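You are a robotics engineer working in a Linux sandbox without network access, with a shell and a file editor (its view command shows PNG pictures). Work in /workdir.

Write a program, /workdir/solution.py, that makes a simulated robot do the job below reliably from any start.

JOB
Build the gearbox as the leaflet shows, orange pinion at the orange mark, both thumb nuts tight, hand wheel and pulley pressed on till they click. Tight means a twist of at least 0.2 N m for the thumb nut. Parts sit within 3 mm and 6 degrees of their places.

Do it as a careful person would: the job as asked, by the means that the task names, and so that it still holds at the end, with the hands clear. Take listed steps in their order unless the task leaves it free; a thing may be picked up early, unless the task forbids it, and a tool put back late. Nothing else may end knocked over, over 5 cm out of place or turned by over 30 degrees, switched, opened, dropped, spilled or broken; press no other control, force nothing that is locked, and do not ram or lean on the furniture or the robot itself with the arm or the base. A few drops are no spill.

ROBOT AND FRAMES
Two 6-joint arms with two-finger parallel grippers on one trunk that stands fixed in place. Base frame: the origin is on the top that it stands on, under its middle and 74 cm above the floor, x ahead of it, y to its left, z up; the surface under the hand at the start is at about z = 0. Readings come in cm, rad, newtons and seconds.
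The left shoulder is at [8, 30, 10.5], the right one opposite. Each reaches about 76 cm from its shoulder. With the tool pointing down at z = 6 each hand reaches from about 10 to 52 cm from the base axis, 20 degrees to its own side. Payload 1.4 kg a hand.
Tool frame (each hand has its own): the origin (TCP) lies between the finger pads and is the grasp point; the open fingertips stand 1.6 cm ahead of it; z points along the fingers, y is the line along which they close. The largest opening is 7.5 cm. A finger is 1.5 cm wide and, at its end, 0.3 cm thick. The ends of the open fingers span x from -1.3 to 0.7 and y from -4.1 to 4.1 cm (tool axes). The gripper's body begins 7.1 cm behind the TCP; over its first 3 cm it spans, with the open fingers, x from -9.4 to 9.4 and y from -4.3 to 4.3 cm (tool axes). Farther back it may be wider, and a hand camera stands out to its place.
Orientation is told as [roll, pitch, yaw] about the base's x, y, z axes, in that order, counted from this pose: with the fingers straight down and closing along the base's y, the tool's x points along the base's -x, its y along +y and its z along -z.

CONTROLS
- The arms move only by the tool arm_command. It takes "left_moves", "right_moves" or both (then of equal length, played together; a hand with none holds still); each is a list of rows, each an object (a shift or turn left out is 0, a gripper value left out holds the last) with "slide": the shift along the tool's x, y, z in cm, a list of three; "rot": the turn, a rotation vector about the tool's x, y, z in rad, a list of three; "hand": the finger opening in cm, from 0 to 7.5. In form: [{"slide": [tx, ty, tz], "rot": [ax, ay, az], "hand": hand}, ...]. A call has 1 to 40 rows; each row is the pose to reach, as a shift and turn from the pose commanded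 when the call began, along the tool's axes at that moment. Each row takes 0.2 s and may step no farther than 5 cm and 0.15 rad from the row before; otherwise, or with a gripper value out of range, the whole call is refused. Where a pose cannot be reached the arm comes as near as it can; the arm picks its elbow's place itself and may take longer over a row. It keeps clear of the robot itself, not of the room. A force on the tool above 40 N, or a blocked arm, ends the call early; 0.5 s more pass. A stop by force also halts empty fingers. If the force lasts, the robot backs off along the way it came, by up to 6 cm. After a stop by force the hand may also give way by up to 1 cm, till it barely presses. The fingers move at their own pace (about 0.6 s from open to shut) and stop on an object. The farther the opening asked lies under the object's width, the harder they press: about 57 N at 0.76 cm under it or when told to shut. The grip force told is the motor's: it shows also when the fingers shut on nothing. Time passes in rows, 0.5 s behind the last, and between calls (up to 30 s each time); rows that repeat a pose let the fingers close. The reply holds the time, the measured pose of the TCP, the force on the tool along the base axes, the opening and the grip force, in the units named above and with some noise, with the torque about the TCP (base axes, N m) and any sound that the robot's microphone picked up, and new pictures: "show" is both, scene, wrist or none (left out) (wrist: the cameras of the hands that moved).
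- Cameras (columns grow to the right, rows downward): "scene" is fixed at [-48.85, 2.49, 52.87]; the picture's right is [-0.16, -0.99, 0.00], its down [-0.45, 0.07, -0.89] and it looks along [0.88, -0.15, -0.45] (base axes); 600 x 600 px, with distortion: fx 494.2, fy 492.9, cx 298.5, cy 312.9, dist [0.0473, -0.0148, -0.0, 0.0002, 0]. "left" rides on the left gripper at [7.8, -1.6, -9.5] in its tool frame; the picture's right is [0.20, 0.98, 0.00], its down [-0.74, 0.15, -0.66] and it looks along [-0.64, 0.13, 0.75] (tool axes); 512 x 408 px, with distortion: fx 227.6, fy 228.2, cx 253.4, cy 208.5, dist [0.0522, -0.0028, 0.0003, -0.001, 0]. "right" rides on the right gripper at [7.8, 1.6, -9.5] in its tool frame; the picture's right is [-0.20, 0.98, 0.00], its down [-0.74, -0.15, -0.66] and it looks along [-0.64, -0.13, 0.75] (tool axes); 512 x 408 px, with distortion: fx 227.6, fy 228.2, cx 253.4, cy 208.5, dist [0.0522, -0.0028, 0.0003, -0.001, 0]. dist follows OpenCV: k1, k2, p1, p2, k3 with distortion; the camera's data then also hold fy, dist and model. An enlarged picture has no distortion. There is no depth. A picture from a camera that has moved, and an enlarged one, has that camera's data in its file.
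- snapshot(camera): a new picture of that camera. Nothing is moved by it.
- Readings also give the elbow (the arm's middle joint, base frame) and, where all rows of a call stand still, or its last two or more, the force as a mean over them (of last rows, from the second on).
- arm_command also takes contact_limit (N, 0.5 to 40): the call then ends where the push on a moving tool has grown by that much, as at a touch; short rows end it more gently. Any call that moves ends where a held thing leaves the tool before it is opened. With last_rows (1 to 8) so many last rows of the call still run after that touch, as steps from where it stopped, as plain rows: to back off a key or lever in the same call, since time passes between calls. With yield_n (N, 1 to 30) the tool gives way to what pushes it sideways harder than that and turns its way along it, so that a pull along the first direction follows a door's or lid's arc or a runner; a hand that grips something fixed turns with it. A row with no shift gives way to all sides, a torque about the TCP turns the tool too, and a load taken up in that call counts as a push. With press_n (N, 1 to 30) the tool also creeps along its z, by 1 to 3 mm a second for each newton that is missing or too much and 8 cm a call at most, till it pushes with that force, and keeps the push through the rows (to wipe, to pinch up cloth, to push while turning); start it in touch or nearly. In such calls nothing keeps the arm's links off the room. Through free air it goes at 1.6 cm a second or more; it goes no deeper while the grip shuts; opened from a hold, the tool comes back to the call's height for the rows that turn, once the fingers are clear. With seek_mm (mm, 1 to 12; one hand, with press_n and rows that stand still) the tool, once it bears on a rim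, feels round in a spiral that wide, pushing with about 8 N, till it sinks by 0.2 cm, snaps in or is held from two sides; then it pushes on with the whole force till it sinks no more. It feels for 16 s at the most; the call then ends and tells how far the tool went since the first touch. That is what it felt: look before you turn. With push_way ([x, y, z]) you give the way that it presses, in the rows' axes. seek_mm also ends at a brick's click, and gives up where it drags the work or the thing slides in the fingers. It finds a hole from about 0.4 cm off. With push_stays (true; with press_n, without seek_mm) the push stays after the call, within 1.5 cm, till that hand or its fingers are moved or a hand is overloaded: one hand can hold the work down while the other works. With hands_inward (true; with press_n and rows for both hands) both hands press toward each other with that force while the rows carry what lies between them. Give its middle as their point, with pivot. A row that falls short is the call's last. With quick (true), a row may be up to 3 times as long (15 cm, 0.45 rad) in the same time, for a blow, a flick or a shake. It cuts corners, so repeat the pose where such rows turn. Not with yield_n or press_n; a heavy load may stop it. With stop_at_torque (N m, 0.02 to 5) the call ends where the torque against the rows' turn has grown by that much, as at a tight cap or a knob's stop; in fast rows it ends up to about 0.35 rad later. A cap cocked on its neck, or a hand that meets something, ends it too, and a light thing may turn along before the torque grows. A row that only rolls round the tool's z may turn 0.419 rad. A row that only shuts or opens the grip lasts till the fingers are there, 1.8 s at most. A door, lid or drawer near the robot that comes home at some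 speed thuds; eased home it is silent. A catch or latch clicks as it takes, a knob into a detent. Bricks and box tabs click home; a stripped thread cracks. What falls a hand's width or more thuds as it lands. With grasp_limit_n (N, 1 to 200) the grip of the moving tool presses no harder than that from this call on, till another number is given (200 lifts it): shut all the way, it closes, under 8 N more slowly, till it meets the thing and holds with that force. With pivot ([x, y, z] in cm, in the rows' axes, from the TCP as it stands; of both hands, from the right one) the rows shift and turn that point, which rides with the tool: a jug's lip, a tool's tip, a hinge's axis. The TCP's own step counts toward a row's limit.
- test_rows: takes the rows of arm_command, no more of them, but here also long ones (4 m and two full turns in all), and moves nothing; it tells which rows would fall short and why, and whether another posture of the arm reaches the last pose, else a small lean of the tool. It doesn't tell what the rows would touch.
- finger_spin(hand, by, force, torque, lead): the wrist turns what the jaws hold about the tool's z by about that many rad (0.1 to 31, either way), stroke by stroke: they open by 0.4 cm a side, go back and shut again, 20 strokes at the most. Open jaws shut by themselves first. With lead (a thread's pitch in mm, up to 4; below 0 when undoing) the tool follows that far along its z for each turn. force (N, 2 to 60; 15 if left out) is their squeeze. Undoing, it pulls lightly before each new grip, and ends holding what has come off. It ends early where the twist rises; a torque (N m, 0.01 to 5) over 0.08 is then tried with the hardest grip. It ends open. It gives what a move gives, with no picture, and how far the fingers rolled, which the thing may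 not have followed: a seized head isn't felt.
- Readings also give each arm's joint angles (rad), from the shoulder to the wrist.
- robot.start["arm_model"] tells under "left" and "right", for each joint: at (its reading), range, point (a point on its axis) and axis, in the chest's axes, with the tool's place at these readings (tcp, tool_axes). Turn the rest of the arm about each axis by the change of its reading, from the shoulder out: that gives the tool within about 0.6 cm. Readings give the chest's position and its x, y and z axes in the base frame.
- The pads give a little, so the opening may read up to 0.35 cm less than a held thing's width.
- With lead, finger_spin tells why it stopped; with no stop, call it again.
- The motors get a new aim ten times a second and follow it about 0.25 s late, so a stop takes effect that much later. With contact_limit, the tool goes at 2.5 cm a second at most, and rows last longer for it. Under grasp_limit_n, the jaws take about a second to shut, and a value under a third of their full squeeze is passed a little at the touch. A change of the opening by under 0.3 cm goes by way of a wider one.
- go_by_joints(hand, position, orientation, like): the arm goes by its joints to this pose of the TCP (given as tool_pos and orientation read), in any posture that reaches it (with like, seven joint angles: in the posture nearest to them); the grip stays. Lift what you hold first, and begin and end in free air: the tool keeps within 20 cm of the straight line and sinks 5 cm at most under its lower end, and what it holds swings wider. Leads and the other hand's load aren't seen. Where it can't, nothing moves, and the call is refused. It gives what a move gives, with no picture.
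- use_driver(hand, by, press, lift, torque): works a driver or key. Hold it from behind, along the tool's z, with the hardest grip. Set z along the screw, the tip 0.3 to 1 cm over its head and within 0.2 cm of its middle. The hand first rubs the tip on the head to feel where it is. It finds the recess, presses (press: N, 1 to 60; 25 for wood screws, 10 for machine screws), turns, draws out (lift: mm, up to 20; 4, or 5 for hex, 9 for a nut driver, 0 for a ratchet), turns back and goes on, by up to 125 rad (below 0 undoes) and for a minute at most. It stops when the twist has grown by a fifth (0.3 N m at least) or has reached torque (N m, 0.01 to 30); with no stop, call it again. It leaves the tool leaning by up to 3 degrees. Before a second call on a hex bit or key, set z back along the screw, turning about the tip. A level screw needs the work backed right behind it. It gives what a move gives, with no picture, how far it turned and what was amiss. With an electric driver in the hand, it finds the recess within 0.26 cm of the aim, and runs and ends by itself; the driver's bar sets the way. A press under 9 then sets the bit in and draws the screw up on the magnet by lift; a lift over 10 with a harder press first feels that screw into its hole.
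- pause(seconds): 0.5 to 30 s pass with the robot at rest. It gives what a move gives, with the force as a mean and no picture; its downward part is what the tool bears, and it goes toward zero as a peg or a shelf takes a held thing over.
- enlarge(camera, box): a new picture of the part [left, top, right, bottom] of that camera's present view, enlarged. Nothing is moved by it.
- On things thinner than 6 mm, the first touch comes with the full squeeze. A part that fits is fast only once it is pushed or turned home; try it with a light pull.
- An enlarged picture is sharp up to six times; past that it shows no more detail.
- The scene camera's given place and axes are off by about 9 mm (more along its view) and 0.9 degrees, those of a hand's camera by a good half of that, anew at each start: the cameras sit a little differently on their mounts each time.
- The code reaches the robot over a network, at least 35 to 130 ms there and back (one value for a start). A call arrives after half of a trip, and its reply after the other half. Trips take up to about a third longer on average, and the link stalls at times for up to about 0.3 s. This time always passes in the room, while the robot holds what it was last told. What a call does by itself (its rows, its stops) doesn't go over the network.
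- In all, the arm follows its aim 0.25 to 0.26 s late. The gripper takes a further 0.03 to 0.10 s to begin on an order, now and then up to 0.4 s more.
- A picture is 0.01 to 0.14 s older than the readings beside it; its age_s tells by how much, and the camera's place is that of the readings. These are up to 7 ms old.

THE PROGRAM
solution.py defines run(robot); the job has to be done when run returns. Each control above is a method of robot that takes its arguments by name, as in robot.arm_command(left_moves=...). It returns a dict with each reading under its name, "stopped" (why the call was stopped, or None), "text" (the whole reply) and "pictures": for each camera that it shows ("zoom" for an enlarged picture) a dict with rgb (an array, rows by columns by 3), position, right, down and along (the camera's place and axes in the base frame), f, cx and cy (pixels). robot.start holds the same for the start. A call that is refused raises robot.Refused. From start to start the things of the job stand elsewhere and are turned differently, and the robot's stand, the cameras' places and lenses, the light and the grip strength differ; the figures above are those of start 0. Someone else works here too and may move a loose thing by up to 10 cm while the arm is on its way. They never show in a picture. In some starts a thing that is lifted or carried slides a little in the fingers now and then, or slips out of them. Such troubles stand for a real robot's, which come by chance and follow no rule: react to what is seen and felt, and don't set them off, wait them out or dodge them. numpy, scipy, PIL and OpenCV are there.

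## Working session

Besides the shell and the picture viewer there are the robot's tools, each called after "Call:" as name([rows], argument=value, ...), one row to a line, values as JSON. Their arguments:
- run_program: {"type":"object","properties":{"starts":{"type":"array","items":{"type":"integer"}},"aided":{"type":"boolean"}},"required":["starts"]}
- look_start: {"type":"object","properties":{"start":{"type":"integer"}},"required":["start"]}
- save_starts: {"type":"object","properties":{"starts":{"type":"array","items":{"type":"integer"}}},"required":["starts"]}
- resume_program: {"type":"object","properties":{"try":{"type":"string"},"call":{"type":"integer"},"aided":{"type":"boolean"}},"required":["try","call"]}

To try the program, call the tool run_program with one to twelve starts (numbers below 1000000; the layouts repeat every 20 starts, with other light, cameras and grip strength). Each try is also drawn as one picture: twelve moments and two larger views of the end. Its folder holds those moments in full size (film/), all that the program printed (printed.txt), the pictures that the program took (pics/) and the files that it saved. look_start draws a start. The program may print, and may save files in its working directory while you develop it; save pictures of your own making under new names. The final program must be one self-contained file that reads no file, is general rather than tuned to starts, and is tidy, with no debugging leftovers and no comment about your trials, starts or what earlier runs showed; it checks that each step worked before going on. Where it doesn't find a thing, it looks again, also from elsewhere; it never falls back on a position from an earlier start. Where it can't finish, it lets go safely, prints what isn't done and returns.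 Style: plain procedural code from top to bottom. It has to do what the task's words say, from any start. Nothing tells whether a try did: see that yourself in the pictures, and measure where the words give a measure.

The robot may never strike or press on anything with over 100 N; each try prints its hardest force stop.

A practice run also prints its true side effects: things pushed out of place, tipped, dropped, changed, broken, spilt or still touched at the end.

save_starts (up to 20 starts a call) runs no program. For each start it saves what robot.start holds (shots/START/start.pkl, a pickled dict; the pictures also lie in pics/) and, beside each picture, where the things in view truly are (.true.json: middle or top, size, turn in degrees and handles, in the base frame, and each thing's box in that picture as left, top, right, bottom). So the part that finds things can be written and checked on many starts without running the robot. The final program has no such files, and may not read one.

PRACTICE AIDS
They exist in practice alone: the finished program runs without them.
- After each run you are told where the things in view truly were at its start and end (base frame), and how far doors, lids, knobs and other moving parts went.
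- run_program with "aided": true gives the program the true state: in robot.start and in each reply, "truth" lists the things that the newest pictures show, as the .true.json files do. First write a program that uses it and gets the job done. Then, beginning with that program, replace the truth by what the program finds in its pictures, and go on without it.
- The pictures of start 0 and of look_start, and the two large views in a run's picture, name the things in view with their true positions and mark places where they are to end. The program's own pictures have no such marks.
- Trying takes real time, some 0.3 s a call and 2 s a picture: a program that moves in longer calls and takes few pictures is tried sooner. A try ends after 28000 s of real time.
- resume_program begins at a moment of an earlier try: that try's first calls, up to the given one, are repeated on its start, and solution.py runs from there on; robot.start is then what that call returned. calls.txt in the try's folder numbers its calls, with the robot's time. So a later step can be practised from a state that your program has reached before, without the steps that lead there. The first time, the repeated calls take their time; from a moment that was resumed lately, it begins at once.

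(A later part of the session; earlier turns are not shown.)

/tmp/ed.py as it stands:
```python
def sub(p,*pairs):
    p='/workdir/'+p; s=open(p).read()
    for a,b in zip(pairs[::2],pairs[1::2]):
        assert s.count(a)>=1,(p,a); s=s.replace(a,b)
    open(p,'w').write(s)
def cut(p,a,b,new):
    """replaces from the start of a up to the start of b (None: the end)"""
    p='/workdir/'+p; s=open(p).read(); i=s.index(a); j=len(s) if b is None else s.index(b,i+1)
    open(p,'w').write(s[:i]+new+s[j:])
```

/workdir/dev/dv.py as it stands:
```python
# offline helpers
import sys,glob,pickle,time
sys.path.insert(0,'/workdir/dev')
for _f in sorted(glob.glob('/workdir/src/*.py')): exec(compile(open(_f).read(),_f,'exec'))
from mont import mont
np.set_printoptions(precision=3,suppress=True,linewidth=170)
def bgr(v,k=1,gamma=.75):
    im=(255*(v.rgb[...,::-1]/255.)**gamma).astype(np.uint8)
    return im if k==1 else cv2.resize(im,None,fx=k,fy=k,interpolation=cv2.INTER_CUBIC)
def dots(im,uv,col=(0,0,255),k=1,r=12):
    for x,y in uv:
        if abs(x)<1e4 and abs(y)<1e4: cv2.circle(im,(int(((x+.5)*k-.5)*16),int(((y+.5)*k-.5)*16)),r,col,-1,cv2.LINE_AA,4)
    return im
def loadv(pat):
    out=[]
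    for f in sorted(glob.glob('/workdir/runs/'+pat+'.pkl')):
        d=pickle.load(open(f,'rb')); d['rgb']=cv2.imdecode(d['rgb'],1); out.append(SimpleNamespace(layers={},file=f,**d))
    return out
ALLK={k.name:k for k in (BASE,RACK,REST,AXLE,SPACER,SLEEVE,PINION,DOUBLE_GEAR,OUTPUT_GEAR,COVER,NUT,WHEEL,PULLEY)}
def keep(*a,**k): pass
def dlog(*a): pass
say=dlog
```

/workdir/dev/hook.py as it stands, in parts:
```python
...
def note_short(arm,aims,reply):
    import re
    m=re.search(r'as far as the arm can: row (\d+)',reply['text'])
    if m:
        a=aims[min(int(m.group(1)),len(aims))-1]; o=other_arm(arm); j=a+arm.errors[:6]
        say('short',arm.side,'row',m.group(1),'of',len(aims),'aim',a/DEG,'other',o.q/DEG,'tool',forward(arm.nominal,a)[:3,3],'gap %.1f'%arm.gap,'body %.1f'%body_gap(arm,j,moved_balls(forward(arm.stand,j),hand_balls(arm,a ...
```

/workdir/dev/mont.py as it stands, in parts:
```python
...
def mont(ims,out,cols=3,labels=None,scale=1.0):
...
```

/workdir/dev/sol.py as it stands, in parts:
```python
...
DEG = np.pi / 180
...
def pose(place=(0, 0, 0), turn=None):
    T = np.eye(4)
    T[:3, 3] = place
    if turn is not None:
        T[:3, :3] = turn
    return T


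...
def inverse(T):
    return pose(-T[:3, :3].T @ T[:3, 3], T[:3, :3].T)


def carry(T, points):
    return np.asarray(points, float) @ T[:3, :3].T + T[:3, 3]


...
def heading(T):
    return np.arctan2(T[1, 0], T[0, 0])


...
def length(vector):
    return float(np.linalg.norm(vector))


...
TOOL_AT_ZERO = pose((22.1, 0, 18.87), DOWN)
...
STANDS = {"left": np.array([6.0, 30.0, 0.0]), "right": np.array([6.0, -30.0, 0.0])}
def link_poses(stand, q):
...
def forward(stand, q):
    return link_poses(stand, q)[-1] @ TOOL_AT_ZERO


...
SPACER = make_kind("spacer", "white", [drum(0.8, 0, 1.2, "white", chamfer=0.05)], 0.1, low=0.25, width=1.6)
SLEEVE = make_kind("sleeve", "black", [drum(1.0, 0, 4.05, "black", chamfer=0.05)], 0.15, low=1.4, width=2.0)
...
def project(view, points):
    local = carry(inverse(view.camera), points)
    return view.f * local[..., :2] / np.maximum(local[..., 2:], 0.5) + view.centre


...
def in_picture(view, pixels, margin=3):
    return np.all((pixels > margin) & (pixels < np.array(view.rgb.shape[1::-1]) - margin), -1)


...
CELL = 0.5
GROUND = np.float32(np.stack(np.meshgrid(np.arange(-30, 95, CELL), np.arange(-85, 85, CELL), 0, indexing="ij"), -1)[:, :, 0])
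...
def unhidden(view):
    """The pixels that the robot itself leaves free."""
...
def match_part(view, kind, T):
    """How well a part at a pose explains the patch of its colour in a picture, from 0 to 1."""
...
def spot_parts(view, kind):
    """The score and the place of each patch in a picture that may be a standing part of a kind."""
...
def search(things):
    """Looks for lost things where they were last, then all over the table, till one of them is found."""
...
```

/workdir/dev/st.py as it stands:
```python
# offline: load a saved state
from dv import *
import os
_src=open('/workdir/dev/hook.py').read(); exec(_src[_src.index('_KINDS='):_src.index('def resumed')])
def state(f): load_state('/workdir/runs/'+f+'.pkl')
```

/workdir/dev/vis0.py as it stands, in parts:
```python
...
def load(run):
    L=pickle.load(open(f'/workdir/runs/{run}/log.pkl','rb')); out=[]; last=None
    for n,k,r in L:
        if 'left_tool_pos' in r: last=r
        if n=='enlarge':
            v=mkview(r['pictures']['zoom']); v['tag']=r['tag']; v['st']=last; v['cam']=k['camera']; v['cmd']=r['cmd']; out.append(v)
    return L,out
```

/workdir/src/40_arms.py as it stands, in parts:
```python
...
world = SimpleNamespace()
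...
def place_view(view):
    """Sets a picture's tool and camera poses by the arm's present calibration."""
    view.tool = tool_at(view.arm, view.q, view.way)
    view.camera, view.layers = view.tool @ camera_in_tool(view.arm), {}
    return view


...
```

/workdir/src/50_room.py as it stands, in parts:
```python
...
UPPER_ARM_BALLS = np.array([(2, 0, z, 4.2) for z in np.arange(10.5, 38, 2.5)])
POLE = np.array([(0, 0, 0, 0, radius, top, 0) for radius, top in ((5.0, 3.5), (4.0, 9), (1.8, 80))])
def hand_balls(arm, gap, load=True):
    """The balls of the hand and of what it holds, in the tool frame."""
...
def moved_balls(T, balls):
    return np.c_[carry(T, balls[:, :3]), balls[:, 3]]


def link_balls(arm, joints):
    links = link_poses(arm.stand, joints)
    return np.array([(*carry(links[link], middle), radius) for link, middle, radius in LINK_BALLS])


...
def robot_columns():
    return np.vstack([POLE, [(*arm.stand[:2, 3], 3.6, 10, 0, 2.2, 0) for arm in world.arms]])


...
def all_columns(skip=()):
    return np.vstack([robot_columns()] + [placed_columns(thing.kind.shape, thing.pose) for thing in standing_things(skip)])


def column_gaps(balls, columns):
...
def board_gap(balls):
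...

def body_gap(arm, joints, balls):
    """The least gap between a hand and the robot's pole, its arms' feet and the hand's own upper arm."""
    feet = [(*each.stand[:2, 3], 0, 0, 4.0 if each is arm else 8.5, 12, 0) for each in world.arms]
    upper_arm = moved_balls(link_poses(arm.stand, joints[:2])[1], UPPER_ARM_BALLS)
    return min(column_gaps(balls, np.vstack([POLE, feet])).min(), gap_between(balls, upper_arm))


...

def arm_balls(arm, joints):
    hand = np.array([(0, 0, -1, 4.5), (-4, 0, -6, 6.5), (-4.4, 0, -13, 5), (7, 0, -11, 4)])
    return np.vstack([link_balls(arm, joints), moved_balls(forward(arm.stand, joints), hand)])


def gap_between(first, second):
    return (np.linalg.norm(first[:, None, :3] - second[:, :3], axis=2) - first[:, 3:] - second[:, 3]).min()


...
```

```bash
cd /workdir && for p in "63 168" "63 203" "63 363" "68 64" "69 64" "69 165" "70 180" "70 347"; do set -- $p; echo "--- $p"; grep -v '!!' runs/022_start$1/dlog.txt | grep -B4 -A9 "^\[$2 .*not where" | grep -E "pick|stand|rack|^\[[0-9]+ [0-9]+s\]    [a-z]" | cut -c1-130; done
```

```text
--- 63 168
[163 290s] pick spacer right cost 2.1 lean 18 [24.27 17.89  0.  ]
[166 300s]   stand spacer found 0.00/60 match 0.00 moved mm [-0.17 20.72  0.33] z 0.03
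[168 302s]   stand spacer found 0.00/42 match 0.00 moved mm [-1.13 30.33  0.54] z 0.05
[170 307s] pick spacer right cost 2.3 lean 12 [ 5.38 10.26  0.  ]
[173 317s]   stand spacer found 1.00/86 match 0.88 moved mm [ 1.01  1.37 -0.65] z -0.06
[176 320s]   stand spacer found 0.94/86 match 0.87 moved mm [ 0.01 -0.11 -0.71] z -0.14
--- 63 203
[195 350s] pick spacer right cost 5.8 lean 36 [ 9.54 -0.32  0.  ]
[198 362s]   stand spacer found 0.90/70 match 0.87 moved mm [-0.4  -2.2   0.26] z 0.03
[201 365s]   stand spacer found 0.87/30 match 0.22 moved mm [ 2.56 -1.11  0.69] z 0.09
[203 366s]   stand spacer found 0.83/30 match 0.23 moved mm [ 2.53 -0.94  0.66] z 0.09
[208 375s]    spacer 0.70 [array([22.43, 27.81])] 2
[208 375s]    spacer 0.44 [array([ -3.59, -18.74])] 1
[208 375s]    spacer 0.44 [array([ 9.13, -1.45])] 1
[208 375s] pick spacer left cost 4.4 lean 0 [22.43 27.81  0.  ]
[211 383s] pick spacer left cost 4.4 lean 0 [22.43 27.81  0.  ]
[213 388s]   stand spacer found 1.00/86 match 0.85 moved mm [0.84 2.21 1.25] z 0.13
[216 391s]   stand spacer found 1.00/86 match 0.83 moved mm [-0.36 -0.09  0.75] z 0.20
--- 63 363
[361 650s]   stand spacer found 0.00/60 match 0.00 moved mm [-16.44   3.75   0.03] z 0.00
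[363 652s]   stand spacer found 0.00/46 match 0.00 moved mm [-21.93   3.97   0.12] z 0.01
[369 660s]    spacer 0.64 [array([ 9.61, -0.55])] 1
[369 660s] pick spacer left cost 3.6 lean 18 [ 9.61 -0.55  0.  ]
[371 667s]   stand spacer found 0.99/86 match 0.82 moved mm [-2.13 -0.24  0.03] z 0.00
[374 670s]   stand spacer found 1.00/86 match 0.82 moved mm [-0.19 -0.36 -0.25] z -0.02
--- 68 64
[60 96s] pick axle left cost 0.8 lean 0 [45.1 30.   0.4]
[62 112s]   rack found 0.21/251 moved mm [4.91 1.22 1.95]
[64 113s]   rack found 0.15/299 moved mm [8.36 0.78 1.88]
[71 126s] rack [(1.88, array([43.71, 25.17]), 78), (0.89, array([52.5, -4. ]), 90)]
[71 126s] pick axle left cost 0.8 lean 0 [42.54 19.9   0.4 ]
[73 131s]   rack found 0.69/224 moved mm [14.44 -1.12 -2.23]
[73 131s]   stand axle found 0.66/80 match 1.00 moved mm [-0.02  0.06 -0.01] z 0.18
[76 135s]   rack found 0.93/209 moved mm [ 0.47 -0.27  0.16]
[76 135s]   stand axle found 0.87/91 match 1.00 moved mm [ 0.05 -0.1  -0.01] z 0.18
--- 69 64
[60 100s] pick axle left cost 0.7 lean 0 [42.27 41.77  0.4 ]
[62 114s]   rack found 0.14/277 moved mm [12.53  6.46  0.23]
[64 115s]   rack found 0.09/304 moved mm [11.6   8.92  0.03]
[69 122s] rack [(1.87, array([41.32, 37.48]), 78), (1.02, array([49.24,  8.39]), 82)]
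[69 122s] pick axle left cost 0.7 lean 0 [42.49 42.75  0.4 ]
[71 130s]   rack found 0.18/188 moved mm [ 6.8  -3.86 -0.26]
[73 131s]   rack found 0.57/192 moved mm [10.77 -0.28 -0.45]
[73 131s]   stand axle found 0.63/60 match 1.00 moved mm [0.43 0.49 0.02] z 0.39
[76 135s]   rack found 0.76/201 moved mm [ 1.77  1.7  -2.97]
[76 135s]   stand axle found 0.80/89 match 1.00 moved mm [-0.09  0.    0.01] z 0.09
--- 69 165
[161 278s] pick spacer left cost 1.4 lean 6 [48.93 45.39  0.  ]
[163 289s]   stand spacer found 0.00/68 match 0.00 moved mm [14.53  0.05  0.18] z 0.02
[165 290s]   stand spacer found 0.00/53 match 0.00 moved mm [23.77  2.36  0.32] z 0.03
[167 294s] pick spacer left cost 1.4 lean 6 [21.98 17.55  0.  ]
[169 304s]   stand spacer found 0.97/86 match 0.89 moved mm [-0.71 -0.65  0.43] z 0.04
[172 307s]   stand spacer found 0.91/86 match 0.78 moved mm [ 0.13 -0.2  -0.08] z 0.03
--- 70 180
[176 307s] pick spacer right cost 1.5 lean 6 [ 18.16 -23.95   0.  ]
[178 313s]   stand spacer found 0.00/45 match 0.00 moved mm [14.43  2.13 -0.02] z -0.00
[180 314s]   stand spacer found 0.00/62 match 0.00 moved mm [ 9.53 -0.83 -0.05] z -0.00
[182 318s] pick spacer right cost 1.9 lean 6 [13.02 14.95  0.  ]
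[186 334s]   stand spacer found 0.95/86 match 0.89 moved mm [0.48 1.37 1.53] z 0.15
[190 339s]   stand spacer found 0.98/86 match 0.82 moved mm [-1.74  0.7   0.93] z 0.25
--- 70 347
[342 590s]    spacer 0.55 [array([ 65.2 , -51.74])] 1
[342 590s] pick spacer right cost 5.7 lean 36 [ 65.2  -51.74   0.  ]
[345 600s]   stand spacer found 0.28/69 match 0.16 moved mm [-8.58 12.2  -0.06] z -0.01
[347 601s]   stand spacer found 0.11/66 match 0.24 moved mm [ 31.02 -19.21   2.3 ] z 0.23
[352 609s]    spacer 0.49 [array([111.32, -49.43])] 1
[384 650s]    spacer 0.62 [array([ 72.55, -44.05])] 1
```

```bash
cd /workdir && ls runs/022_start70 | head -30; sed -n '/^\[303 /,$p' runs/022_start70/dlog.txt | grep -v '!!' | cut -c1-120 | head -30; python3 - <<'E'
import pickle
L=pickle.load(open('/workdir/dev/lay.pkl','rb'))
print([(v['name'],v['centre']) for k,v in L[10].items() if 'spacer' in v['name']])
E
```

```text
calls.txt
dlog.txt
film
film.png
maps.pkl
pics
printed.txt
solution.py
state106.pkl
state126.pkl
state149.pkl
state176.pkl
state206.pkl
state230.pkl
state255.pkl
state278.pkl
state303.pkl
state59.pkl
state84.pkl
v
[303 534s]   base found 0.92/98 moved mm [ 0.63 -1.03  0.46] turned 0.06
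[303 534s]   seated double gear on axle 3 found 0.34/239 off mm [-0.87 -0.33 -1.17]
[303 534s] == spacer on axle 2 cpu 61
[310 549s]    spacer 0.45 [array([ 45.22, -31.02])] 1
[342 590s]    spacer 0.55 [array([ 65.2 , -51.74])] 1
[342 590s] pick spacer right cost 5.7 lean 36 [ 65.2  -51.74   0.  ]
[345 600s]   stand spacer found 0.28/69 match 0.16 moved mm [-8.58 12.2  -0.06] z -0.01
[347 601s]   stand spacer found 0.11/66 match 0.24 moved mm [ 31.02 -19.21   2.3 ] z 0.23
[347 601s] ! spacer on axle 2: the spacer is not where it was
[352 609s]    spacer 0.49 [array([111.32, -49.43])] 1
[384 650s]    spacer 0.62 [array([ 72.55, -44.05])] 1
[386 659s] cpu 68
[('short spacer', [12.8, 14.8, 0.6]), ('short spacer', [28.4, 11.3, 0.6]), ('short spacer', [25.7, 26.2, 0.6]), ('short spacer', [11.6, 21.9, 0.6])]
```

```bash
cd /workdir/dev && cat > t_d2.py <<'E'
from st import *
state('022_start70/state303')
V=loadv('022_start70/v/*wide*'); P=np.array([11.6,21.9,0.6]); ims=[];lab=[]
for v in V:
    uv=project(v,P[None]); 
    if in_picture(v,uv).all() and carry(inverse(v.camera),P)[2]>3:
        x,y=np.int32(uv[0]); free=unhidden(v)[y,x]
        m=match_part(v,SPACER,pose((11.6,21.9,0)))
        sp=[(round(s.score,2),s.place[:2]) for s in spot_parts(v,SPACER) if length(s.place-P)<4]
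        print(v.file[-13:],v.arm.side,uv[0],'d %.0f'%length(v.camera[:3,3]-P),free,'%.2f'%m,sp)
        im=cv2.copyMakeBorder(bgr(v),40,40,40,40,0); im=im[y:y+80,x:x+80]; ims.append(cv2.resize(im,None,fx=2,fy=2)); lab.append(v.file[-13:-9])
mont(ims,'/tmp/a.png',6,lab,1)
E
python3 t_d2.py
```

```text
0006_wide.pkl right [352.914 111.893] d 51 1.0 0.08 [(np.float64(0.96), array([11.859, 19.121]))]
0007_wide.pkl left [291.462  19.263] d 23 1.0 0.00 []
0009_wide.pkl right [380.794 255.198] d 51 0.0 0.00 []
0025_wide.pkl right [312.334 306.348] d 54 0.0 0.00 []
0026_wide.pkl right [309.947 253.659] d 62 1.0 0.37 [(np.float64(0.43), array([11.455, 22.855])), (np.float64(0.63), array([ 8.8  , 23.678]))]
0027_wide.pkl right [316.878 204.92 ] d 62 0.0 0.00 []
0086_wide.pkl left [194.641  11.878] d 25 1.0 0.77 [(np.float64(0.85), array([11.677, 22.005]))]
0087_wide.pkl left [247.44   60.506] d 25 1.0 0.60 [(np.float64(0.82), array([11.855, 22.026]))]
0088_wide.pkl right [365.718 121.451] d 52 1.0 0.51 [(np.float64(0.71), array([12.043, 21.979]))]
0097_wide.pkl right [391.438 259.942] d 51 0.0 0.00 []
0106_wide.pkl left [199.527  12.892] d 25 1.0 0.73 [(np.float64(0.81), array([11.664, 22.017]))]
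0107_wide.pkl left [247.686  60.067] d 25 1.0 0.57 [(np.float64(0.77), array([11.868, 22.072]))]
0108_wide.pkl right [364.794 129.757] d 52 1.0 0.62 [(np.float64(0.77), array([11.872, 22.346]))]
0117_wide.pkl right [382.409 255.779] d 51 0.0 0.00 []
```

View /tmp/a.png

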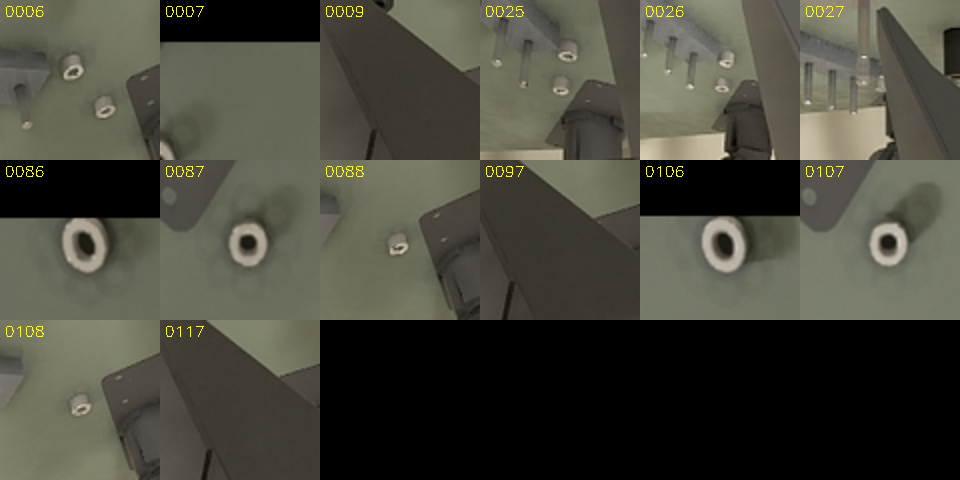

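```bash
cd /workdir/dev && cat > t_d3.py <<'E'
from st import *
state('022_start70/state303')
for t in world.things:
    if t.state!='built': print(t.kind.name,t.state,t.pose[:3,3])
L=pickle.load(open('lay.pkl','rb'))[10]
print([(v['name'],v['centre'][:2]) for k,v in L.items() if any(w in v['name'] for w in ('sleeve','nut','wheel','pulley','output','long'))])
b=np.array([[11.7,22,0,0]]); print(column_gaps(b,all_columns()).min(),board_gap(b))
E
python3 t_d3.py; grep -v '!!' ../runs/022_start70/dlog.txt | head -40 | cut -c1-140; cat ../src/20_shapes.py
```

```text
base fixed [ 27.057 -15.332   0.075]
axle rack fixed [21.121  9.506  0.106]
cover rest fixed [36.224 -7.706  0.   ]
cover loose [36.224 -7.706  1.6  ]
spacer lost [ 18.155 -23.945   0.   ]
output gear loose [ 35.16  -46.511   0.   ]
sleeve loose [ 18.796 -19.347   0.   ]
sleeve loose [ 4.418 21.777  0.   ]
thumb nut loose [ 55.025 -17.949   0.   ]
thumb nut loose [ 48.555 -21.186   0.   ]
pulley loose [ 51.702 -42.237   0.   ]
hand wheel loose [ 65.318 -20.59    0.   ]
[('pillar sleeve', [10.1, 2.0]), ('pillar sleeve', [18.8, -19.5]), ('output gear', [35.3, -46.5]), ('thumb nut', [55.0, -17.9])]
-0.001 19.930511043151938
[14 17s] leaflets [(2.47, array([50.36, -1.52]), -35), (2.21, array([ 33.81, -27.16]), 125), (2.16, array([ 68.95, -25.52]), -35)]
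[24 30s] calibrated left True [ 3 23] [ 0.26 -0.22 -0.74  4.63 -0.24 -2.35] [ 2.25  0.17 -2.28] [ 26.67 -15.14]
[24 30s] calibrated right True [1 1 1] [ 0.48 -0.03 -0.11  2.7   1.29 -0.43] [ 1.1   0.5  -0.15] [ 26.67 -15.14]
[24 30s] leaflets [(3.09, array([45.94,  0.71]), -45), (2.27, array([ 28.96, -24.04]), -45), (2.24, array([39.05, 31.14]), -110)]
[39 56s]   explored [[-79.41   9.99   3.89 -47.32 -18.85 -11.09]
 [-80.53  22.3   -8.75 -49.63 -13.39 -38.42]
 [-79.05  23.29 -32.6  -10.58 -19.03 -75.35]]
[59 90s] calibrated left True [2 3 1 1 2 1 2] [-0.09  0.13  0.23  5.36 -0.9  -1.55] [ 2.47 -0.15 -0.48] [ 26.96 -15.32]
[59 90s] calibrated right True [2 1 1 2 1 3 1 2 2 1 1] [ 0.09  0.38 -1.01  3.31  1.49 -0.39] [ 1.31  0.46 -0.55] [ 26.96 -15.32]
[59 90s] cover 1.12 [36.22 -7.71] 122.49999999999999
[59 90s] rack [(1.85, array([20.83,  8.84]), 135), (1.23, array([ 71.81, -48.08]), 132)]
[59 90s]    spacer 0.74 [array([13.02, 14.95])] 4
[59 90s]    spacer 0.63 [array([ 18.16, -23.95])] 1
[59 90s]    spacer 0.74 [array([26.06, 26.27])] 7
[59 90s]    spacer 0.73 [array([28.41, 11.46])] 12
[59 90s]    sleeve 0.75 [array([ 18.8 , -19.35])] 18
[59 90s]    sleeve 0.65 [array([ 4.42, 21.78])] 1
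[59 90s]    pinion 0.74 [array([ 33.81, -36.88])] 13
[59 90s]    double gear 0.77 [array([ 58.83, -27.71])] 15
[59 90s]    double gear 0.82 [array([ 45.1 , -29.56])] 18
[59 90s]    output gear 0.67 [array([ 35.16, -46.51])] 7
[59 90s]    thumb nut 0.80 [array([ 55.03, -17.95])] 14
[59 90s]    thumb nut 0.84 [array([ 48.55, -21.19])] 19
[59 90s]    hand wheel 0.75 [array([ 65.32, -20.59])] 11
[59 90s]    pulley 0.77 [array([ 51.7 , -42.24])] 16
[59 90s] leaflets [(3.09, array([45.98,  0.83]), -48), (2.35, array([ 17.42, -36.27]), 115), (2.29, array([ 65.38, -22.98]), -45)]
[59 90s] == axle 1 cpu 20
[59 90s] pick axle right cost 0.7 lean 0 [17.01 12.66  0.4 ]
[62 113s]   rack found 0.77/230 moved mm [-0.38  3.02  1.6 ]
[62 113s]   stand axle found 0.76/91 match 1.00 moved mm [-0.09 -0.05 -0.  ] z 0.60
[66 119s]   rack found 0.79/200 moved mm [-0.58 -0.09  0.25]
[66 119s]   stand axle found 0.87/90 match 1.00 moved mm [-0.04  0.17 -0.01] z 0.63
[68 122s]   at grip, off mm [ 0.66 -0.74 -4.29] F [2.1, 9.7, 1.8]
[69 123s]   shut: gap 0.70 grip N 49.8
[72 129s]   held axle found 0.62/40 wide 0.76 moved mm [-1.22  0.12 -0.45] wide [ 0.14  0.54 -2.55] [ 0.02 -1.53] gap 0.7
[72 129s]   base found 0.86/305 moved mm [-0.06  1.07  0.3 ] turned 0.04
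[75 132s]   held axle found 0.85/40 wide 0.91 moved mm [-0.96  0.07 -0.23] wide [ 0.25  0.35 -2.26] [-0.06 -1.13] gap 0.7
[75 132s]   base found 0.79/245 moved mm [ 0.35 -0.14 -0.03] turned -0.07
[75 132s]   hover miss mm [-0.9  -0.8   4.12] tilt [0.12 0.38]
[76 134s]   hover miss mm [0.67 1.15 5.6 ] tilt [-0.27 -0.17]


# --------------------------------------------------------------------------------------- shapes
# A shape is a set of convex pieces. A piece's column is its footprint, a rounded box, with its
# top: x, y, half length, half width, corner radius, top.

def piece(corners, colour, column=None):
    return SimpleNamespace(corners=np.array(corners, float), colour=colour, column=column)


def turned(levels, colour, x=0.0, y=0.0):
    """A round piece through these pairs of radius and height."""
    turns = np.arange(32) * np.pi / 16
    corners = [(x + 1.002 * r * np.cos(a), y + 1.002 * r * np.sin(a), z) for r, z in levels for a in turns]
    return piece(corners, colour, (x, y, 0, 0, max(levels)[0], levels[-1][1]))


def drum(radius, low, high, colour, x=0.0, y=0.0, chamfer=0.03):
    return turned([(radius - chamfer, low), (radius, low + chamfer), (radius, high - chamfer), (radius - chamfer, high)],
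                  colour, x, y)


def toothed(count, low, colour):
    pitch = count / 10
    flank = [(pitch - 0.3, 0.15), (pitch, 0.13), (pitch + 0.2, 0.05)]
    tooth = [(r, side * half, low + z) for r, half in flank for side in (-1, 1) for z in (0.25, 0.75)]
    tooth += [(r, side * 0.02, low + z) for r in (pitch - 0.3, pitch + 0.15) for side in (-1, 1) for z in (0, 1)]
    body = turned([(pitch - 0.25, low), (pitch - 0.25, low + 1)], colour)
    body.column = (0, 0, 0, 0, pitch + 0.2, low + 1)
    return [body] + [piece(carry(upright(0, 0, 0, 2 * np.pi * k / count), tooth), colour) for k in range(count)]


def block(half_x, half_y, low, high, colour, x=0.0, y=0.0):
    corners = [(x + a * half_x, y + b * half_y, z) for a in (-1, 1) for b in (-1, 1) for z in (low, high)]
    return piece(corners, colour, (x, y, half_x, half_y, 0, high))


def edge_samples(hull, spacing):
    """Rows of point, direction and the normals of the two faces, along a hull's edges."""
    rows, normals = [], hull.equations[:, :3]
    for face, others in enumerate(hull.neighbors):
        for corner, other in enumerate(others):
            if other > face and normals[face] @ normals[other] < 0.99999:
                a, b = hull.points[np.delete(hull.simplices[face], corner)]
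                count = max(1, round(length(b - a) / spacing))
                points = a + np.outer((np.arange(count) + 0.5) / count, b - a)
                rows.append(np.c_[points, np.tile(np.r_[(b - a) / length(b - a), normals[face], normals[other]], (count, 1))])
    return np.vstack(rows)


def make_shape(pieces, spacing=0.2):
    hulls = [ConvexHull(p.corners) for p in pieces]
    faces = [np.unique(hull.equations.round(6), axis=0) for hull in hulls]
    edges = [edge_samples(hull, spacing) for hull in hulls]
    return SimpleNamespace(
        pieces=pieces, colours=np.array([p.colour for p in pieces]), faces=np.vstack(faces),
        first_face=np.cumsum([0] + [len(f) for f in faces[:-1]]), edges=np.vstack(edges),
        owner=np.repeat(np.arange(len(pieces)), [len(e) for e in edges]),
        corners=np.vstack([p.corners for p in pieces]),
        columns=np.array([p.column for p in pieces if p.column is not None]))


def make_kind(name, colour, pieces, spacing=0.2, period=0.0, **facts):
    """A kind of thing. period is the turn about its axis after which it looks the same."""
    shape = make_shape(pieces, spacing)
    hull = shape.corners[ConvexHull(shape.corners).vertices]
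    hull = hull[::1 + len(hull) // 40] if len(hull) > 8 else np.vstack([hull, shape.edges[::12, :3]])
    return SimpleNamespace(name=name, colour=colour, shape=shape, period=period, hull=hull,
                           height=shape.columns[:, 5].max(), radius=np.hypot(*shape.corners[:, :2].T).max(), **facts)


PLATE_TOP, BUSHING_TOP, COVER_FOOT, COVER_TOP, AXLE_TOP, STUD_TOP = 1.4, 1.8, 5.45, 5.95, 6.0, 7.4
AXLE_X = (-5.4675, -1.8225, 1.8225, 5.4675)
STUD_X = (-10.2, 10.2)
RACK_X = (-5.4, -1.8, 1.8, 5.4)
HANDLE_SWEEP = (0, 0, 0, 0, 2.7, 3.2)
STUD_SIDE = [(0.39, PLATE_TOP), (0.39, STUD_TOP - 0.35), (0.27, STUD_TOP)]

# A part is gripped with the finger tips "low" above its foot, where it is "width" wide.
BASE = make_kind(
    "base", "plate",
    [block(12.2, 4.0, PLATE_TOP - 0.01, PLATE_TOP, "plate"), block(2.0, 0.8, PLATE_TOP, PLATE_TOP + 0.02, "orange", -6.6, -2.9)]
    + [turned([(0.8, PLATE_TOP), (0.8, BUSHING_TOP)], "brass", x) for x in AXLE_X]
    + [turned(STUD_SIDE, "steel", x) for x in STUD_X], 0.25, 2 * np.pi)
COVERED_BASE = make_shape(BASE.shape.pieces + [block(11.6, 2.5, COVER_FOOT, COVER_TOP, "teal")], 0.25)
RACK = make_kind("axle rack", "grey", [block(7.2, 2.0, 0, 2.0, "grey")], 0.3, np.pi)
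REST = make_kind("cover rest", "wood", [block(0.5, 3.0, 0, 1.6, "wood", x) for x in (-7.9, 7.9)], 0.3, np.pi)
AXLE = make_kind(
    "axle", "steel", [turned([(0.3, 0), (0.4, 0.1), (0.4, 5.5)], "steel"), turned([(0.4, 5.5), (0.3, 5.6)], "bright steel")],
    0.2, low=2.3, width=0.8)
SPACER = make_kind("spacer", "white", [drum(0.8, 0, 1.2, "white", chamfer=0.05)], 0.1, low=0.25, width=1.6)
SLEEVE = make_kind("sleeve", "black", [drum(1.0, 0, 4.05, "black", chamfer=0.05)], 0.15, low=1.4, width=2.0)
PINION = make_kind(
    "pinion", "orange", toothed(12, 0, "orange")
    + [drum(0.9, 1, 3.55, "orange"), drum(0.7, 3.5, 4.4, "orange"), drum(0.6, 4.3, 5.6, "orange", chamfer=0.12)],
    0.15, np.pi / 6, low=1.7, width=1.8)
DOUBLE_GEAR = make_kind(
    "double gear", "green", toothed(24, 0, "green") + toothed(12, 1.2, "green") + [drum(0.85, 1, 2.4, "green")],
    0.15, np.pi / 12, low=1.25, width=2.75)
OUTPUT_GEAR = make_kind(
    "output gear", "blue", toothed(24, 0, "blue")
    + [drum(0.9, 0.9, 1.15, "blue"), drum(0.7, 1.1, 2.0, "blue"), drum(0.6, 1.9, 3.2, "blue", chamfer=0.12)],
    0.15, np.pi / 12, low=1.3, width=1.4)
COVER = make_kind("cover", "teal", [block(11.6, 2.5, 0, 0.5, "teal")], 0.25, np.pi, low=-0.5, width=5.0)
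NUT = make_kind(
    "thumb nut", "brass", [drum(0.8, 0, 0.45, "brass"), drum(1.3, 0.4, 1.4, "brass", chamfer=0.05)], 0.12, low=0.5, width=2.6)
WHEEL = make_kind(
    "hand wheel", "orange", [drum(1.0, 0, 0.45, "orange"), piece(drum(2.7, 0.4, 1.2, "orange").corners, "orange", HANDLE_SWEEP)],
    0.2, low=0.3, width=5.4)
PULLEY = make_kind(
    "pulley", "blue", [turned([(1.9, 0), (1.9, 0.3), (1.45, 0.7)], "blue"), turned([(1.45, 0.7), (1.9, 1.1), (1.9, 1.4)], "blue")],
    0.2, low=0.2, width=3.8)

# A finger's sections in the tool frame: z, then x and thickness of its near and of its far edge.
FINGER_SECTIONS = ((1.48, 0.62, 0.26, -0.56, 0.26), (-1.24, 0.65, 0.74, -2.64, 1.7),
                   (-5.1, 0.62, 2.4, -4.55, 2.3), (-6.6, 0.62, 2.4, -4.55, 2.3))
WIDEST = 7.5


def finger_pieces(sign, gap=0.0):
    sections = [[(x, sign * (gap / 2 + y), z) for x, thick in (edges[:2], edges[2:]) for y in (0, thick)]
                for z, *edges in FINGER_SECTIONS]
    return [piece(a + b, "finger") for a, b in zip(sections, sections[1:])]


FINGERS = {sign: make_shape(finger_pieces(sign), 1.0) for sign in (-1, 1)}
OPEN_FINGERS = make_shape(finger_pieces(-1, WIDEST)[:2] + finger_pieces(1, WIDEST)[:2], 0.25)
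PALM = make_shape([block(5.2, 5.5, -10.0, -5.0, "finger", -4.2)], 2.0)


def hand_shapes(tool, gap):
    return [(FINGERS[sign], tool @ pose((0, sign * gap / 2, 0))) for sign in (-1, 1)] + [(PALM, tool)]
```

```bash
cd /workdir/dev && cat ../src/60_calibration.py && cat > t_d4.py <<'E'
from st import *
state('022_start70/state303')
print([a.stand[:3,3] for a in world.arms],[heading(a.stand)/DEG for a in world.arms])
ims=[]
for n in ('0087','0088','0026'):
    v=loadv('022_start70/v/%s*'%n)[0]; im=bgr(v,2)
    for S,col in ((world.arms[0].stand,(0,0,255)),(world.arms[0].nominal,(255,0,0))):
        P=np.array([(x,y,0) for x in np.linspace(-3.6,3.6,8) for y in (-10,10)]+[(x,y,0) for x in (-3.6,3.6) for y in np.linspace(-10,10,20)])
        dots(im,project(v,carry(S,P)),col,2,24)
    ims.append(im)
mont(ims[:2],'/tmp/a.png',2,['87','88'],0.7)
E
python3 t_d4.py
```

```text
# ---------------------------------------------------------------------------------- calibration

def learn_table_colour(arm, views):
    pixels = np.vstack([view.rgb[:170:4, ::4].reshape(-1, 3) for view in views]).astype(float) + 8
    ratios = np.log(pixels[:, [0, 2]] / pixels[:, [1]])
    middle = np.log((TABLE_RGB[[0, 2]] + 8) / (TABLE_RGB[1] + 8))
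    for width in (0.2, 0.1, 0.05):
        near = (np.abs(ratios - middle) < width).all(1) & (pixels[:, 1] > 40)
        middle = np.median(ratios[near], 0) if near.any() else middle
    if near.any():
        arm.table = np.median(pixels[near, 1]) * np.exp([middle[0], 0, middle[1]]) - 8


def sighting(view, result, turn_noise, shift_noise):
    """A fitted pose as the camera sees it, weighted by how sure it is."""
    spread = np.linalg.inv(result.information + 1e-3 * np.eye(6)) + np.diag(np.repeat([turn_noise, shift_noise], 3) ** 2)
    return SimpleNamespace(q=view.q, way=view.way, seen=inverse(view.camera) @ result.pose,
                           weight=np.linalg.inv(np.linalg.cholesky(spread)))


def find_fingers(arm, views):
    """Finds the open fingers, which stay put in the pictures while the background changes."""
    steady = SimpleNamespace(**vars(views[0]))
    place_view(steady).rgb = np.median([view.rgb for view in views], axis=0)
    starts = [shifted(steady.tool, steady.camera[:3, 2] * depth) for depth in np.arange(-2.4, 2.5, 0.8)]
    results = [fit(steady, OPEN_FINGERS, steady.tool, (0.012, 0.012, 0.012, 1, 1, 1), 1.5, start=T) for T in starts]
    best = max(results, key=lambda result: result.found)
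    if best.found > 0.4:
        arm.fingers = sighting(steady, best, 0.4 * DEG, 0.02)
        arm.errors[18:24] = to_twist(inverse(arm.fingers.seen @ arm.mount))


def blobs(mask, least=6):
    """The middle, the area and the box of each patch in a mask, and the patches' labels."""
    count, labels, stats, middles = cv2.connectedComponentsWithStats(mask.astype(np.uint8))
    return [(label, middles[label], stats[label]) for label in range(1, count) if stats[label, cv2.CC_STAT_AREA] >= least], labels


def share_of(view, colour, points):
    pixels = project(view, points)
    pixels = pixels[in_picture(view, pixels)]
    return float(sample(likeness(view, colour), pixels).mean()) if len(pixels) else 0.0


def ring(half_x, half_y, z, count=40):
    turns = np.arange(count) * 2 * np.pi / count
    ways = np.c_[np.cos(turns), np.sin(turns)]
    return np.c_[ways / np.abs(ways).max(1, keepdims=True) * (half_x, half_y), np.full(count, z)]


def find_empty_base(view):
    """The fit of the bare base in a picture: four brass bushings in a row beside the orange mark."""
    patches, _ = blobs(cv2.morphologyEx(np.uint8(likeness(view, "brass") > 0.3), cv2.MORPH_CLOSE, np.ones((3, 3))))
    spots, eye, best = [on_level(view, middle, 1.7) for _, middle, _ in patches], view.camera[:3, 3], None
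    for first in spots:
        for last in spots:
            span = length(last - first) / (AXLE_X[3] - AXLE_X[0])
            thirds = [first + (last - first) * k / 3 for k in (1, 2)]
            if not 0.7 < span < 1.4 or any(min(length(spot - third) for spot in spots) > 0.7 for third in thirds):
                continue
            middle = eye + ((first + last) / 2 - eye) / span
            guess = upright(*(middle - (0, 0, 1.7)), np.arctan2(*(last - first)[1::-1]))
            if share_of(view, "orange", carry(guess, ring(1.2, 0.4, PLATE_TOP) + (-6.6, -2.9, 0))) < 0.15:
                continue
            if share_of(view, "table", carry(guess, ring(15, 6.5, 0))) < 0.3:
                continue
            result = None
            for _ in range(2):
                result = fit(view, BASE.shape, guess, (0.08, 0.08, 0.05, 1, 1, 1), 0.4, start=result and result.pose)
            if result.found > 0.55 and (best is None or result.found > best.found):
                best = result
    return best


def calibration_misfit(values):
    base, rows = upright(values[0], values[1], 0, values[2]), []
    for arm, errors in zip(world.arms, values[3:].reshape(2, -1)):
        arm.errors, arm.stand = errors, arm.nominal @ from_twist(errors[24:])
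        mount = camera_in_tool(arm)
        rows.append((errors - USUAL_ERRORS) / ERROR_SIZES)
        rows.append((tool_at(arm, arm.home, 0) - forward(arm.nominal, arm.home))[:3, 3] / 0.5)
        if arm.fingers:
            rows.append(arm.fingers.weight @ to_twist(inverse(mount @ arm.fingers.seen)))
        for view in arm.sightings:
            miss = view.weight @ to_twist(inverse(tool_at(arm, view.q, view.way) @ mount @ view.seen) @ base)
            rows.append(miss * (1 + miss @ miss / 25) ** -0.25)
    return np.concatenate(rows)


def calibrate():
    """Fits the arms' errors and the base's place to all views of the base and the finger tips."""
    values = np.r_[world.base.pose[:2, 3], heading(world.base.pose), np.concatenate([arm.errors for arm in world.arms])]
    values = least_squares(calibration_misfit, values, method="lm", max_nfev=400, xtol=1e-5, ftol=1e-4).x
    calibration_misfit(values)
    world.base.pose = upright(values[0], values[1], 0, values[2])


def shows_base(arm, joints):
    """Whether the base's bushings and mark would be in plain view in this posture."""
    tool = forward(arm.stand, joints)
    view = SimpleNamespace(camera=tool @ camera_in_tool(arm), f=arm.lens[0], centre=arm.lens[1])
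    pixels = project(view, carry(world.base.pose, [(-9, -3.5, 1.2), (-9, 2, 1.2), (8, -2, 1.2), (8, 2, 1.2), (0, 0, 1.2)]))
    hidden = any((hit_depths(view, pixels, shape, T, 0.2) < np.inf).any() for shape, T in hand_shapes(tool, WIDEST))
    return not hidden and np.all((pixels > 20) & (pixels < PICTURE_SIZE - 20))


def base_postures(arm, count=8):
    """Postures with the base in view, as unlike as can be, in an order that makes short ways."""
    middle = carry(world.base.pose, (0, 0, PLATE_TOP))
    choices = [joints for joints in viewpoints(arm, middle, (20, 25, 31), rolls=(0, -14, 14)) if shows_base(arm, joints)]
    if not choices:
        return []
    spread = np.array(choices) * (3, 1.5, 1.5, 1.5, 2, 0.8)
    chosen = [int(np.linalg.norm(spread - np.median(spread, 0), axis=1).argmin())]
    while len(chosen) < min(count, len(choices)):
        chosen.append(int(np.linalg.norm(spread[:, None] - spread[chosen], axis=2).min(1).argmax()))
    postures = [arm.q]
    while chosen:
        nearest = min(chosen, key=lambda index: np.abs(choices[index] - postures[-1]).max())
        chosen.remove(nearest)
        postures.append(choices[nearest])
    return postures[1:]


def calibrate_by(views):
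    """Calibrates the arms by pictures of the open fingers and the bare base. Tells whether they show the base."""
    seen = []
    for arm in world.arms:
        own = [view for view in views if view.arm is arm]
        learn_table_colour(arm, own)
        find_fingers(arm, own)
        arm.sightings = []
        for view in own:
            result = find_empty_base(place_view(view))
            view.layers = {}
            if result:
                arm.sightings.append(sighting(view, result, 0.08 * DEG, 0.025))
                seen.append(result)
    if seen:
        world.base.pose, world.base.state = max(seen, key=lambda result: result.found * result.points).pose, "fixed"
        calibrate()
    for arm in world.arms:  #D
        dlog("calibrated", arm.side, bool(arm.fingers), np.array([length(v.weight @ to_twist(inverse(tool_at(arm, v.q, v.way) @ camera_in_tool(arm) @ v.seen) @ world.base.pose)) for v in arm.sightings]).round().astype(int), arm.errors[:6] / DEG, arm.errors[27:], world.base.pose[:2, 3])  #D
    return bool(seen)
[array([ 8.473, 29.846, -0.479]), array([  7.31 , -29.545,  -0.553])] [np.float64(0.00037201654791877965), np.float64(-0.0013927287814355133)]
```

View /tmp/a.png

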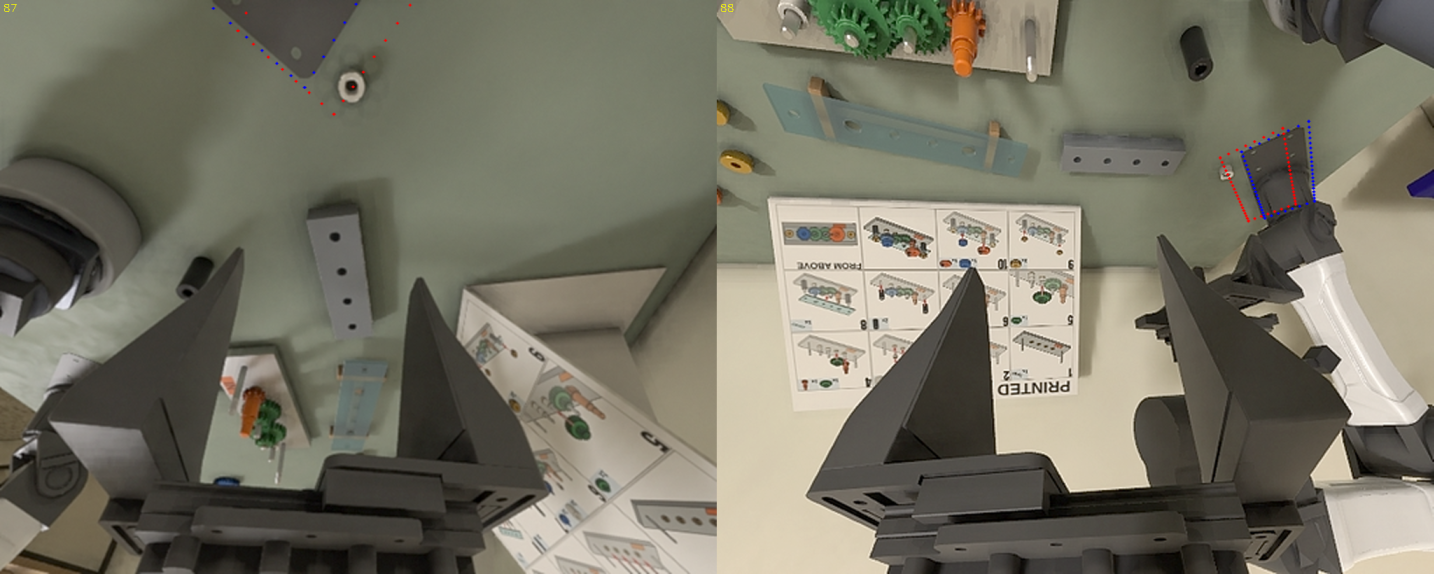

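```bash
cd /workdir && cat > /tmp/e1.py <<'E'
exec(open('/workdir/dev/ed.py').read())
sub('src/50_room.py',"[(*arm.stand[:2, 3], 3.6, 10, 0, 2.2, 0) for arm in world.arms]","[(x, y, 3.6, 10, 0, 2.2, 0) for x, y, _ in STANDS.values()]")
cut('src/50_room.py','def body_gap(','def arm_balls(','''def body_gap(arm, joints, hand):
    """The least gap that the robot reckons between a hand and its pole, its arms' feet and the hand's own upper arm."""
    links = link_poses(arm.nominal, joints - arm.errors[:6])
    balls = moved_balls(links[-1] @ TOOL_AT_ZERO, hand)
    feet = [(x, y, 0, 0, 4.0 if side == arm.side else 8.5, 12, 0) for side, (x, y, _) in STANDS.items()]
    return min(column_gaps(balls, np.vstack([POLE, feet])).min(), gap_between(balls, moved_balls(links[1], UPPER_ARM_BALLS)))


def room_at(arm, joints, hand, columns):
    """The least gap between the arm and the room in this posture, and the hand's lowest point."""
    balls = moved_balls(forward(arm.stand, joints), hand)
    middle, low = balls[:, :2].mean(0), (balls[:, 2] - balls[:, 3]).min()
    reach = np.hypot(columns[:, 2], columns[:, 3]) + columns[:, 4] + 22
    near = columns[(np.linalg.norm(columns[:, :2] - middle, axis=1) < reach) & (columns[:, 5] > low - 3)]
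    few, links = (np.arange(len(hand)) % 5 == 0) | (hand[:, 3] > 1), link_balls(arm, joints)[1:]
    gaps = [board_gap(np.vstack([balls[few], links])) - 0.6, column_gaps(links, POLE).min() - 1,
            np.interp(body_gap(arm, joints, hand[few]), (-9, 0, 2, 3), (-9, 0, 1, 3))]
    if len(near):
        gaps.append(column_gaps(balls[balls[:, 2] - balls[:, 3] < near[:, 5].max() + 3], near).min(initial=3.0))
    return min(gaps), low


''')
sub('dev/hook.py',"body_gap(arm,j,moved_balls(forward(arm.stand,j),hand_balls(arm,arm.gap)))","body_gap(arm,j,hand_balls(arm,arm.gap))")
E
python3 /tmp/e1.py; cd dev; cat > t_d5.py <<'E'
from st import *
import os,re
LAY=pickle.load(open('lay.pkl','rb'))
NAMES={'short spacer':SPACER,'pillar sleeve':SLEEVE}
def first_state(run): return run+'/state%d'%min(int(re.search(r'state(\d+)',f).group(1)) for f in glob.glob('../runs/'+run+'/state*.pkl'))
def survey_views(run):
    state(first_state(run)); V=[]
    for v in loadv(run+'/v/*'):
        if v.tag!='wide': break
        v.arm=world.arms[v.arm.side=='right']; V.append(place_view(v))
    return V
if __name__=='__main__':
  print(sorted({v['name'] for L in LAY.values() for v in L.values()}))
  ims=[];lab=[]
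  for run in ['022_start%d'%s for s in range(63,71)]:
    V=survey_views(run); W=np.zeros(GROUND.shape[:2],np.float32)
    for view in V:
        local = cv2.transform(GROUND, (inverse(view.camera))[:3])
        pixels = np.float32(view.f * local[..., :2] / np.maximum(local[..., 2:], 0.5) + view.centre)
        W+=cv2.remap(unhidden(view), pixels, None, cv2.INTER_NEAREST) * 1e3 / np.einsum("ijk,ijk->ij", local, local); view.layers={}
    im=cv2.applyColorMap(np.uint8(np.clip(W/4,0,1)*255),cv2.COLORMAP_VIRIDIS)
    for L in LAY.values():
        for v in L.values():
            if any(w in v['name'] for w in('spacer','sleeve','gear','nut','pinion','wheel','pulley')) and 'box' not in v['name']:
                x,y=v['centre'][:2]; cv2.circle(im,(int((y+85)/CELL),int((x+30)/CELL)),1,(0,0,255),-1)
    ims.append(im[::-1,::-1]); lab.append(run[-2:])
  mont(ims,'/tmp/a.png',4,lab,1)
E
python3 t_d5.py
```

```text
['acrylic cover', 'double gear', 'gearbox base', 'hand wheel', 'input pinion', 'output gear', 'pillar sleeve', 'short spacer', 'steel axle', 'thumb nut']
```

View /tmp/a.png

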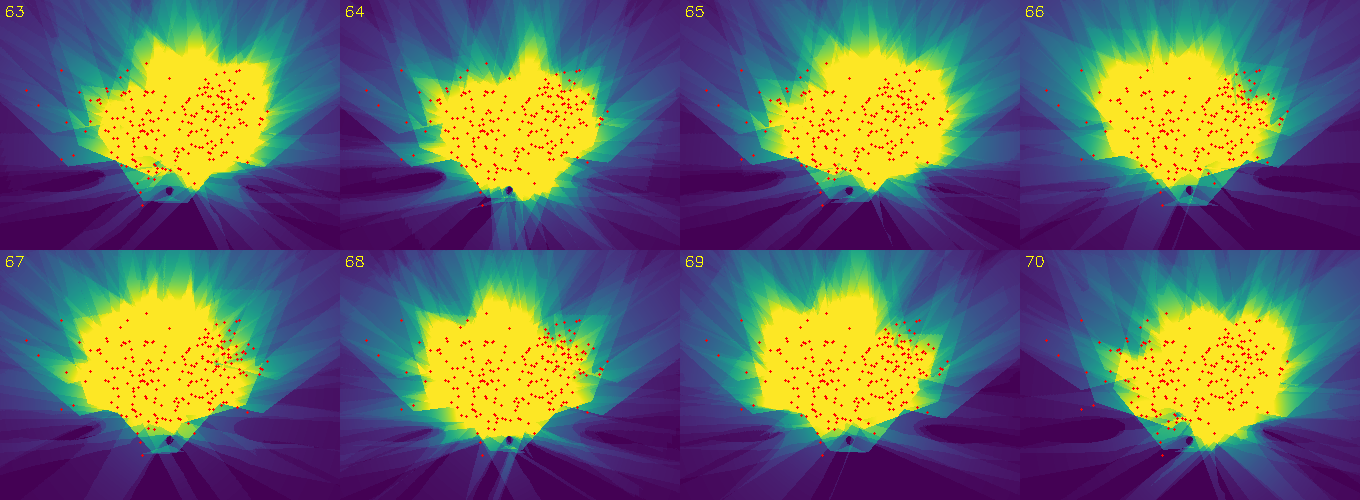

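```bash
cd /workdir && grep -n "scan(\|note_things\|views_round\|search(\|\.seen\b\|world.maps\|viewpoints(" src/*.py | cut -c1-170
```

```text
src/50_room.py:247:def viewpoints(arm, point, distances, yaws=(0, -35, 35, -70, 70), rolls=(0,), lowest=8.5):
src/60_calibration.py:32:        arm.errors[18:24] = to_twist(inverse(arm.fingers.seen @ arm.mount))
src/60_calibration.py:85:            rows.append(arm.fingers.weight @ to_twist(inverse(mount @ arm.fingers.seen)))
src/60_calibration.py:87:            miss = view.weight @ to_twist(inverse(tool_at(arm, view.q, view.way) @ mount @ view.seen) @ base)
src/60_calibration.py:112:    choices = [joints for joints in viewpoints(arm, middle, (20, 25, 31), rolls=(0, -14, 14)) if shows_base(arm, joints)]
src/60_calibration.py:145:        dlog("calibrated", arm.side, bool(arm.fingers), np.array([length(v.weight @ to_twist(inverse(tool_at(arm, v.q, v.way) @ camera_in_tool(a
src/65_finding.py:79:def scan(views, kinds=()):
src/68_survey.py:32:def views_round(point, count):
src/68_survey.py:35:        choices = list(viewpoints(arm, point, (26, 32), yaws=(0, -35, 35), lowest=10))
src/68_survey.py:44:def note_things(views):
src/68_survey.py:46:    maps, spots = scan(views, [kind for kind in ROUND_PARTS if things_of(kind, "lost")])
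src/68_survey.py:57:def search(things):
src/68_survey.py:59:    places = [thing.pose[:3, 3] * (1, 1, 0) for thing in things if thing.seen]
src/68_survey.py:66:            views = views_round(place, 2)
src/68_survey.py:67:        note_things(views)
src/68_survey.py:82:    note_boards(scan(views)[0])
src/68_survey.py:90:    note_boards(scan(views)[0])
src/68_survey.py:94:    world.maps = note_things(views)
src/68_survey.py:95:    note_boards(world.maps)
src/68_survey.py:97:        thing.seen = thing.state != "lost"
src/70_handling.py:83:    bare = cv2.erode(cv2.blur(world.maps["table"], (3, 3)), np.ones((reach, reach))) > 0.55
src/80_building.py:45:            search(things_of(seat.kind, "lost"))
src/80_building.py:353:                search([world.base])
```

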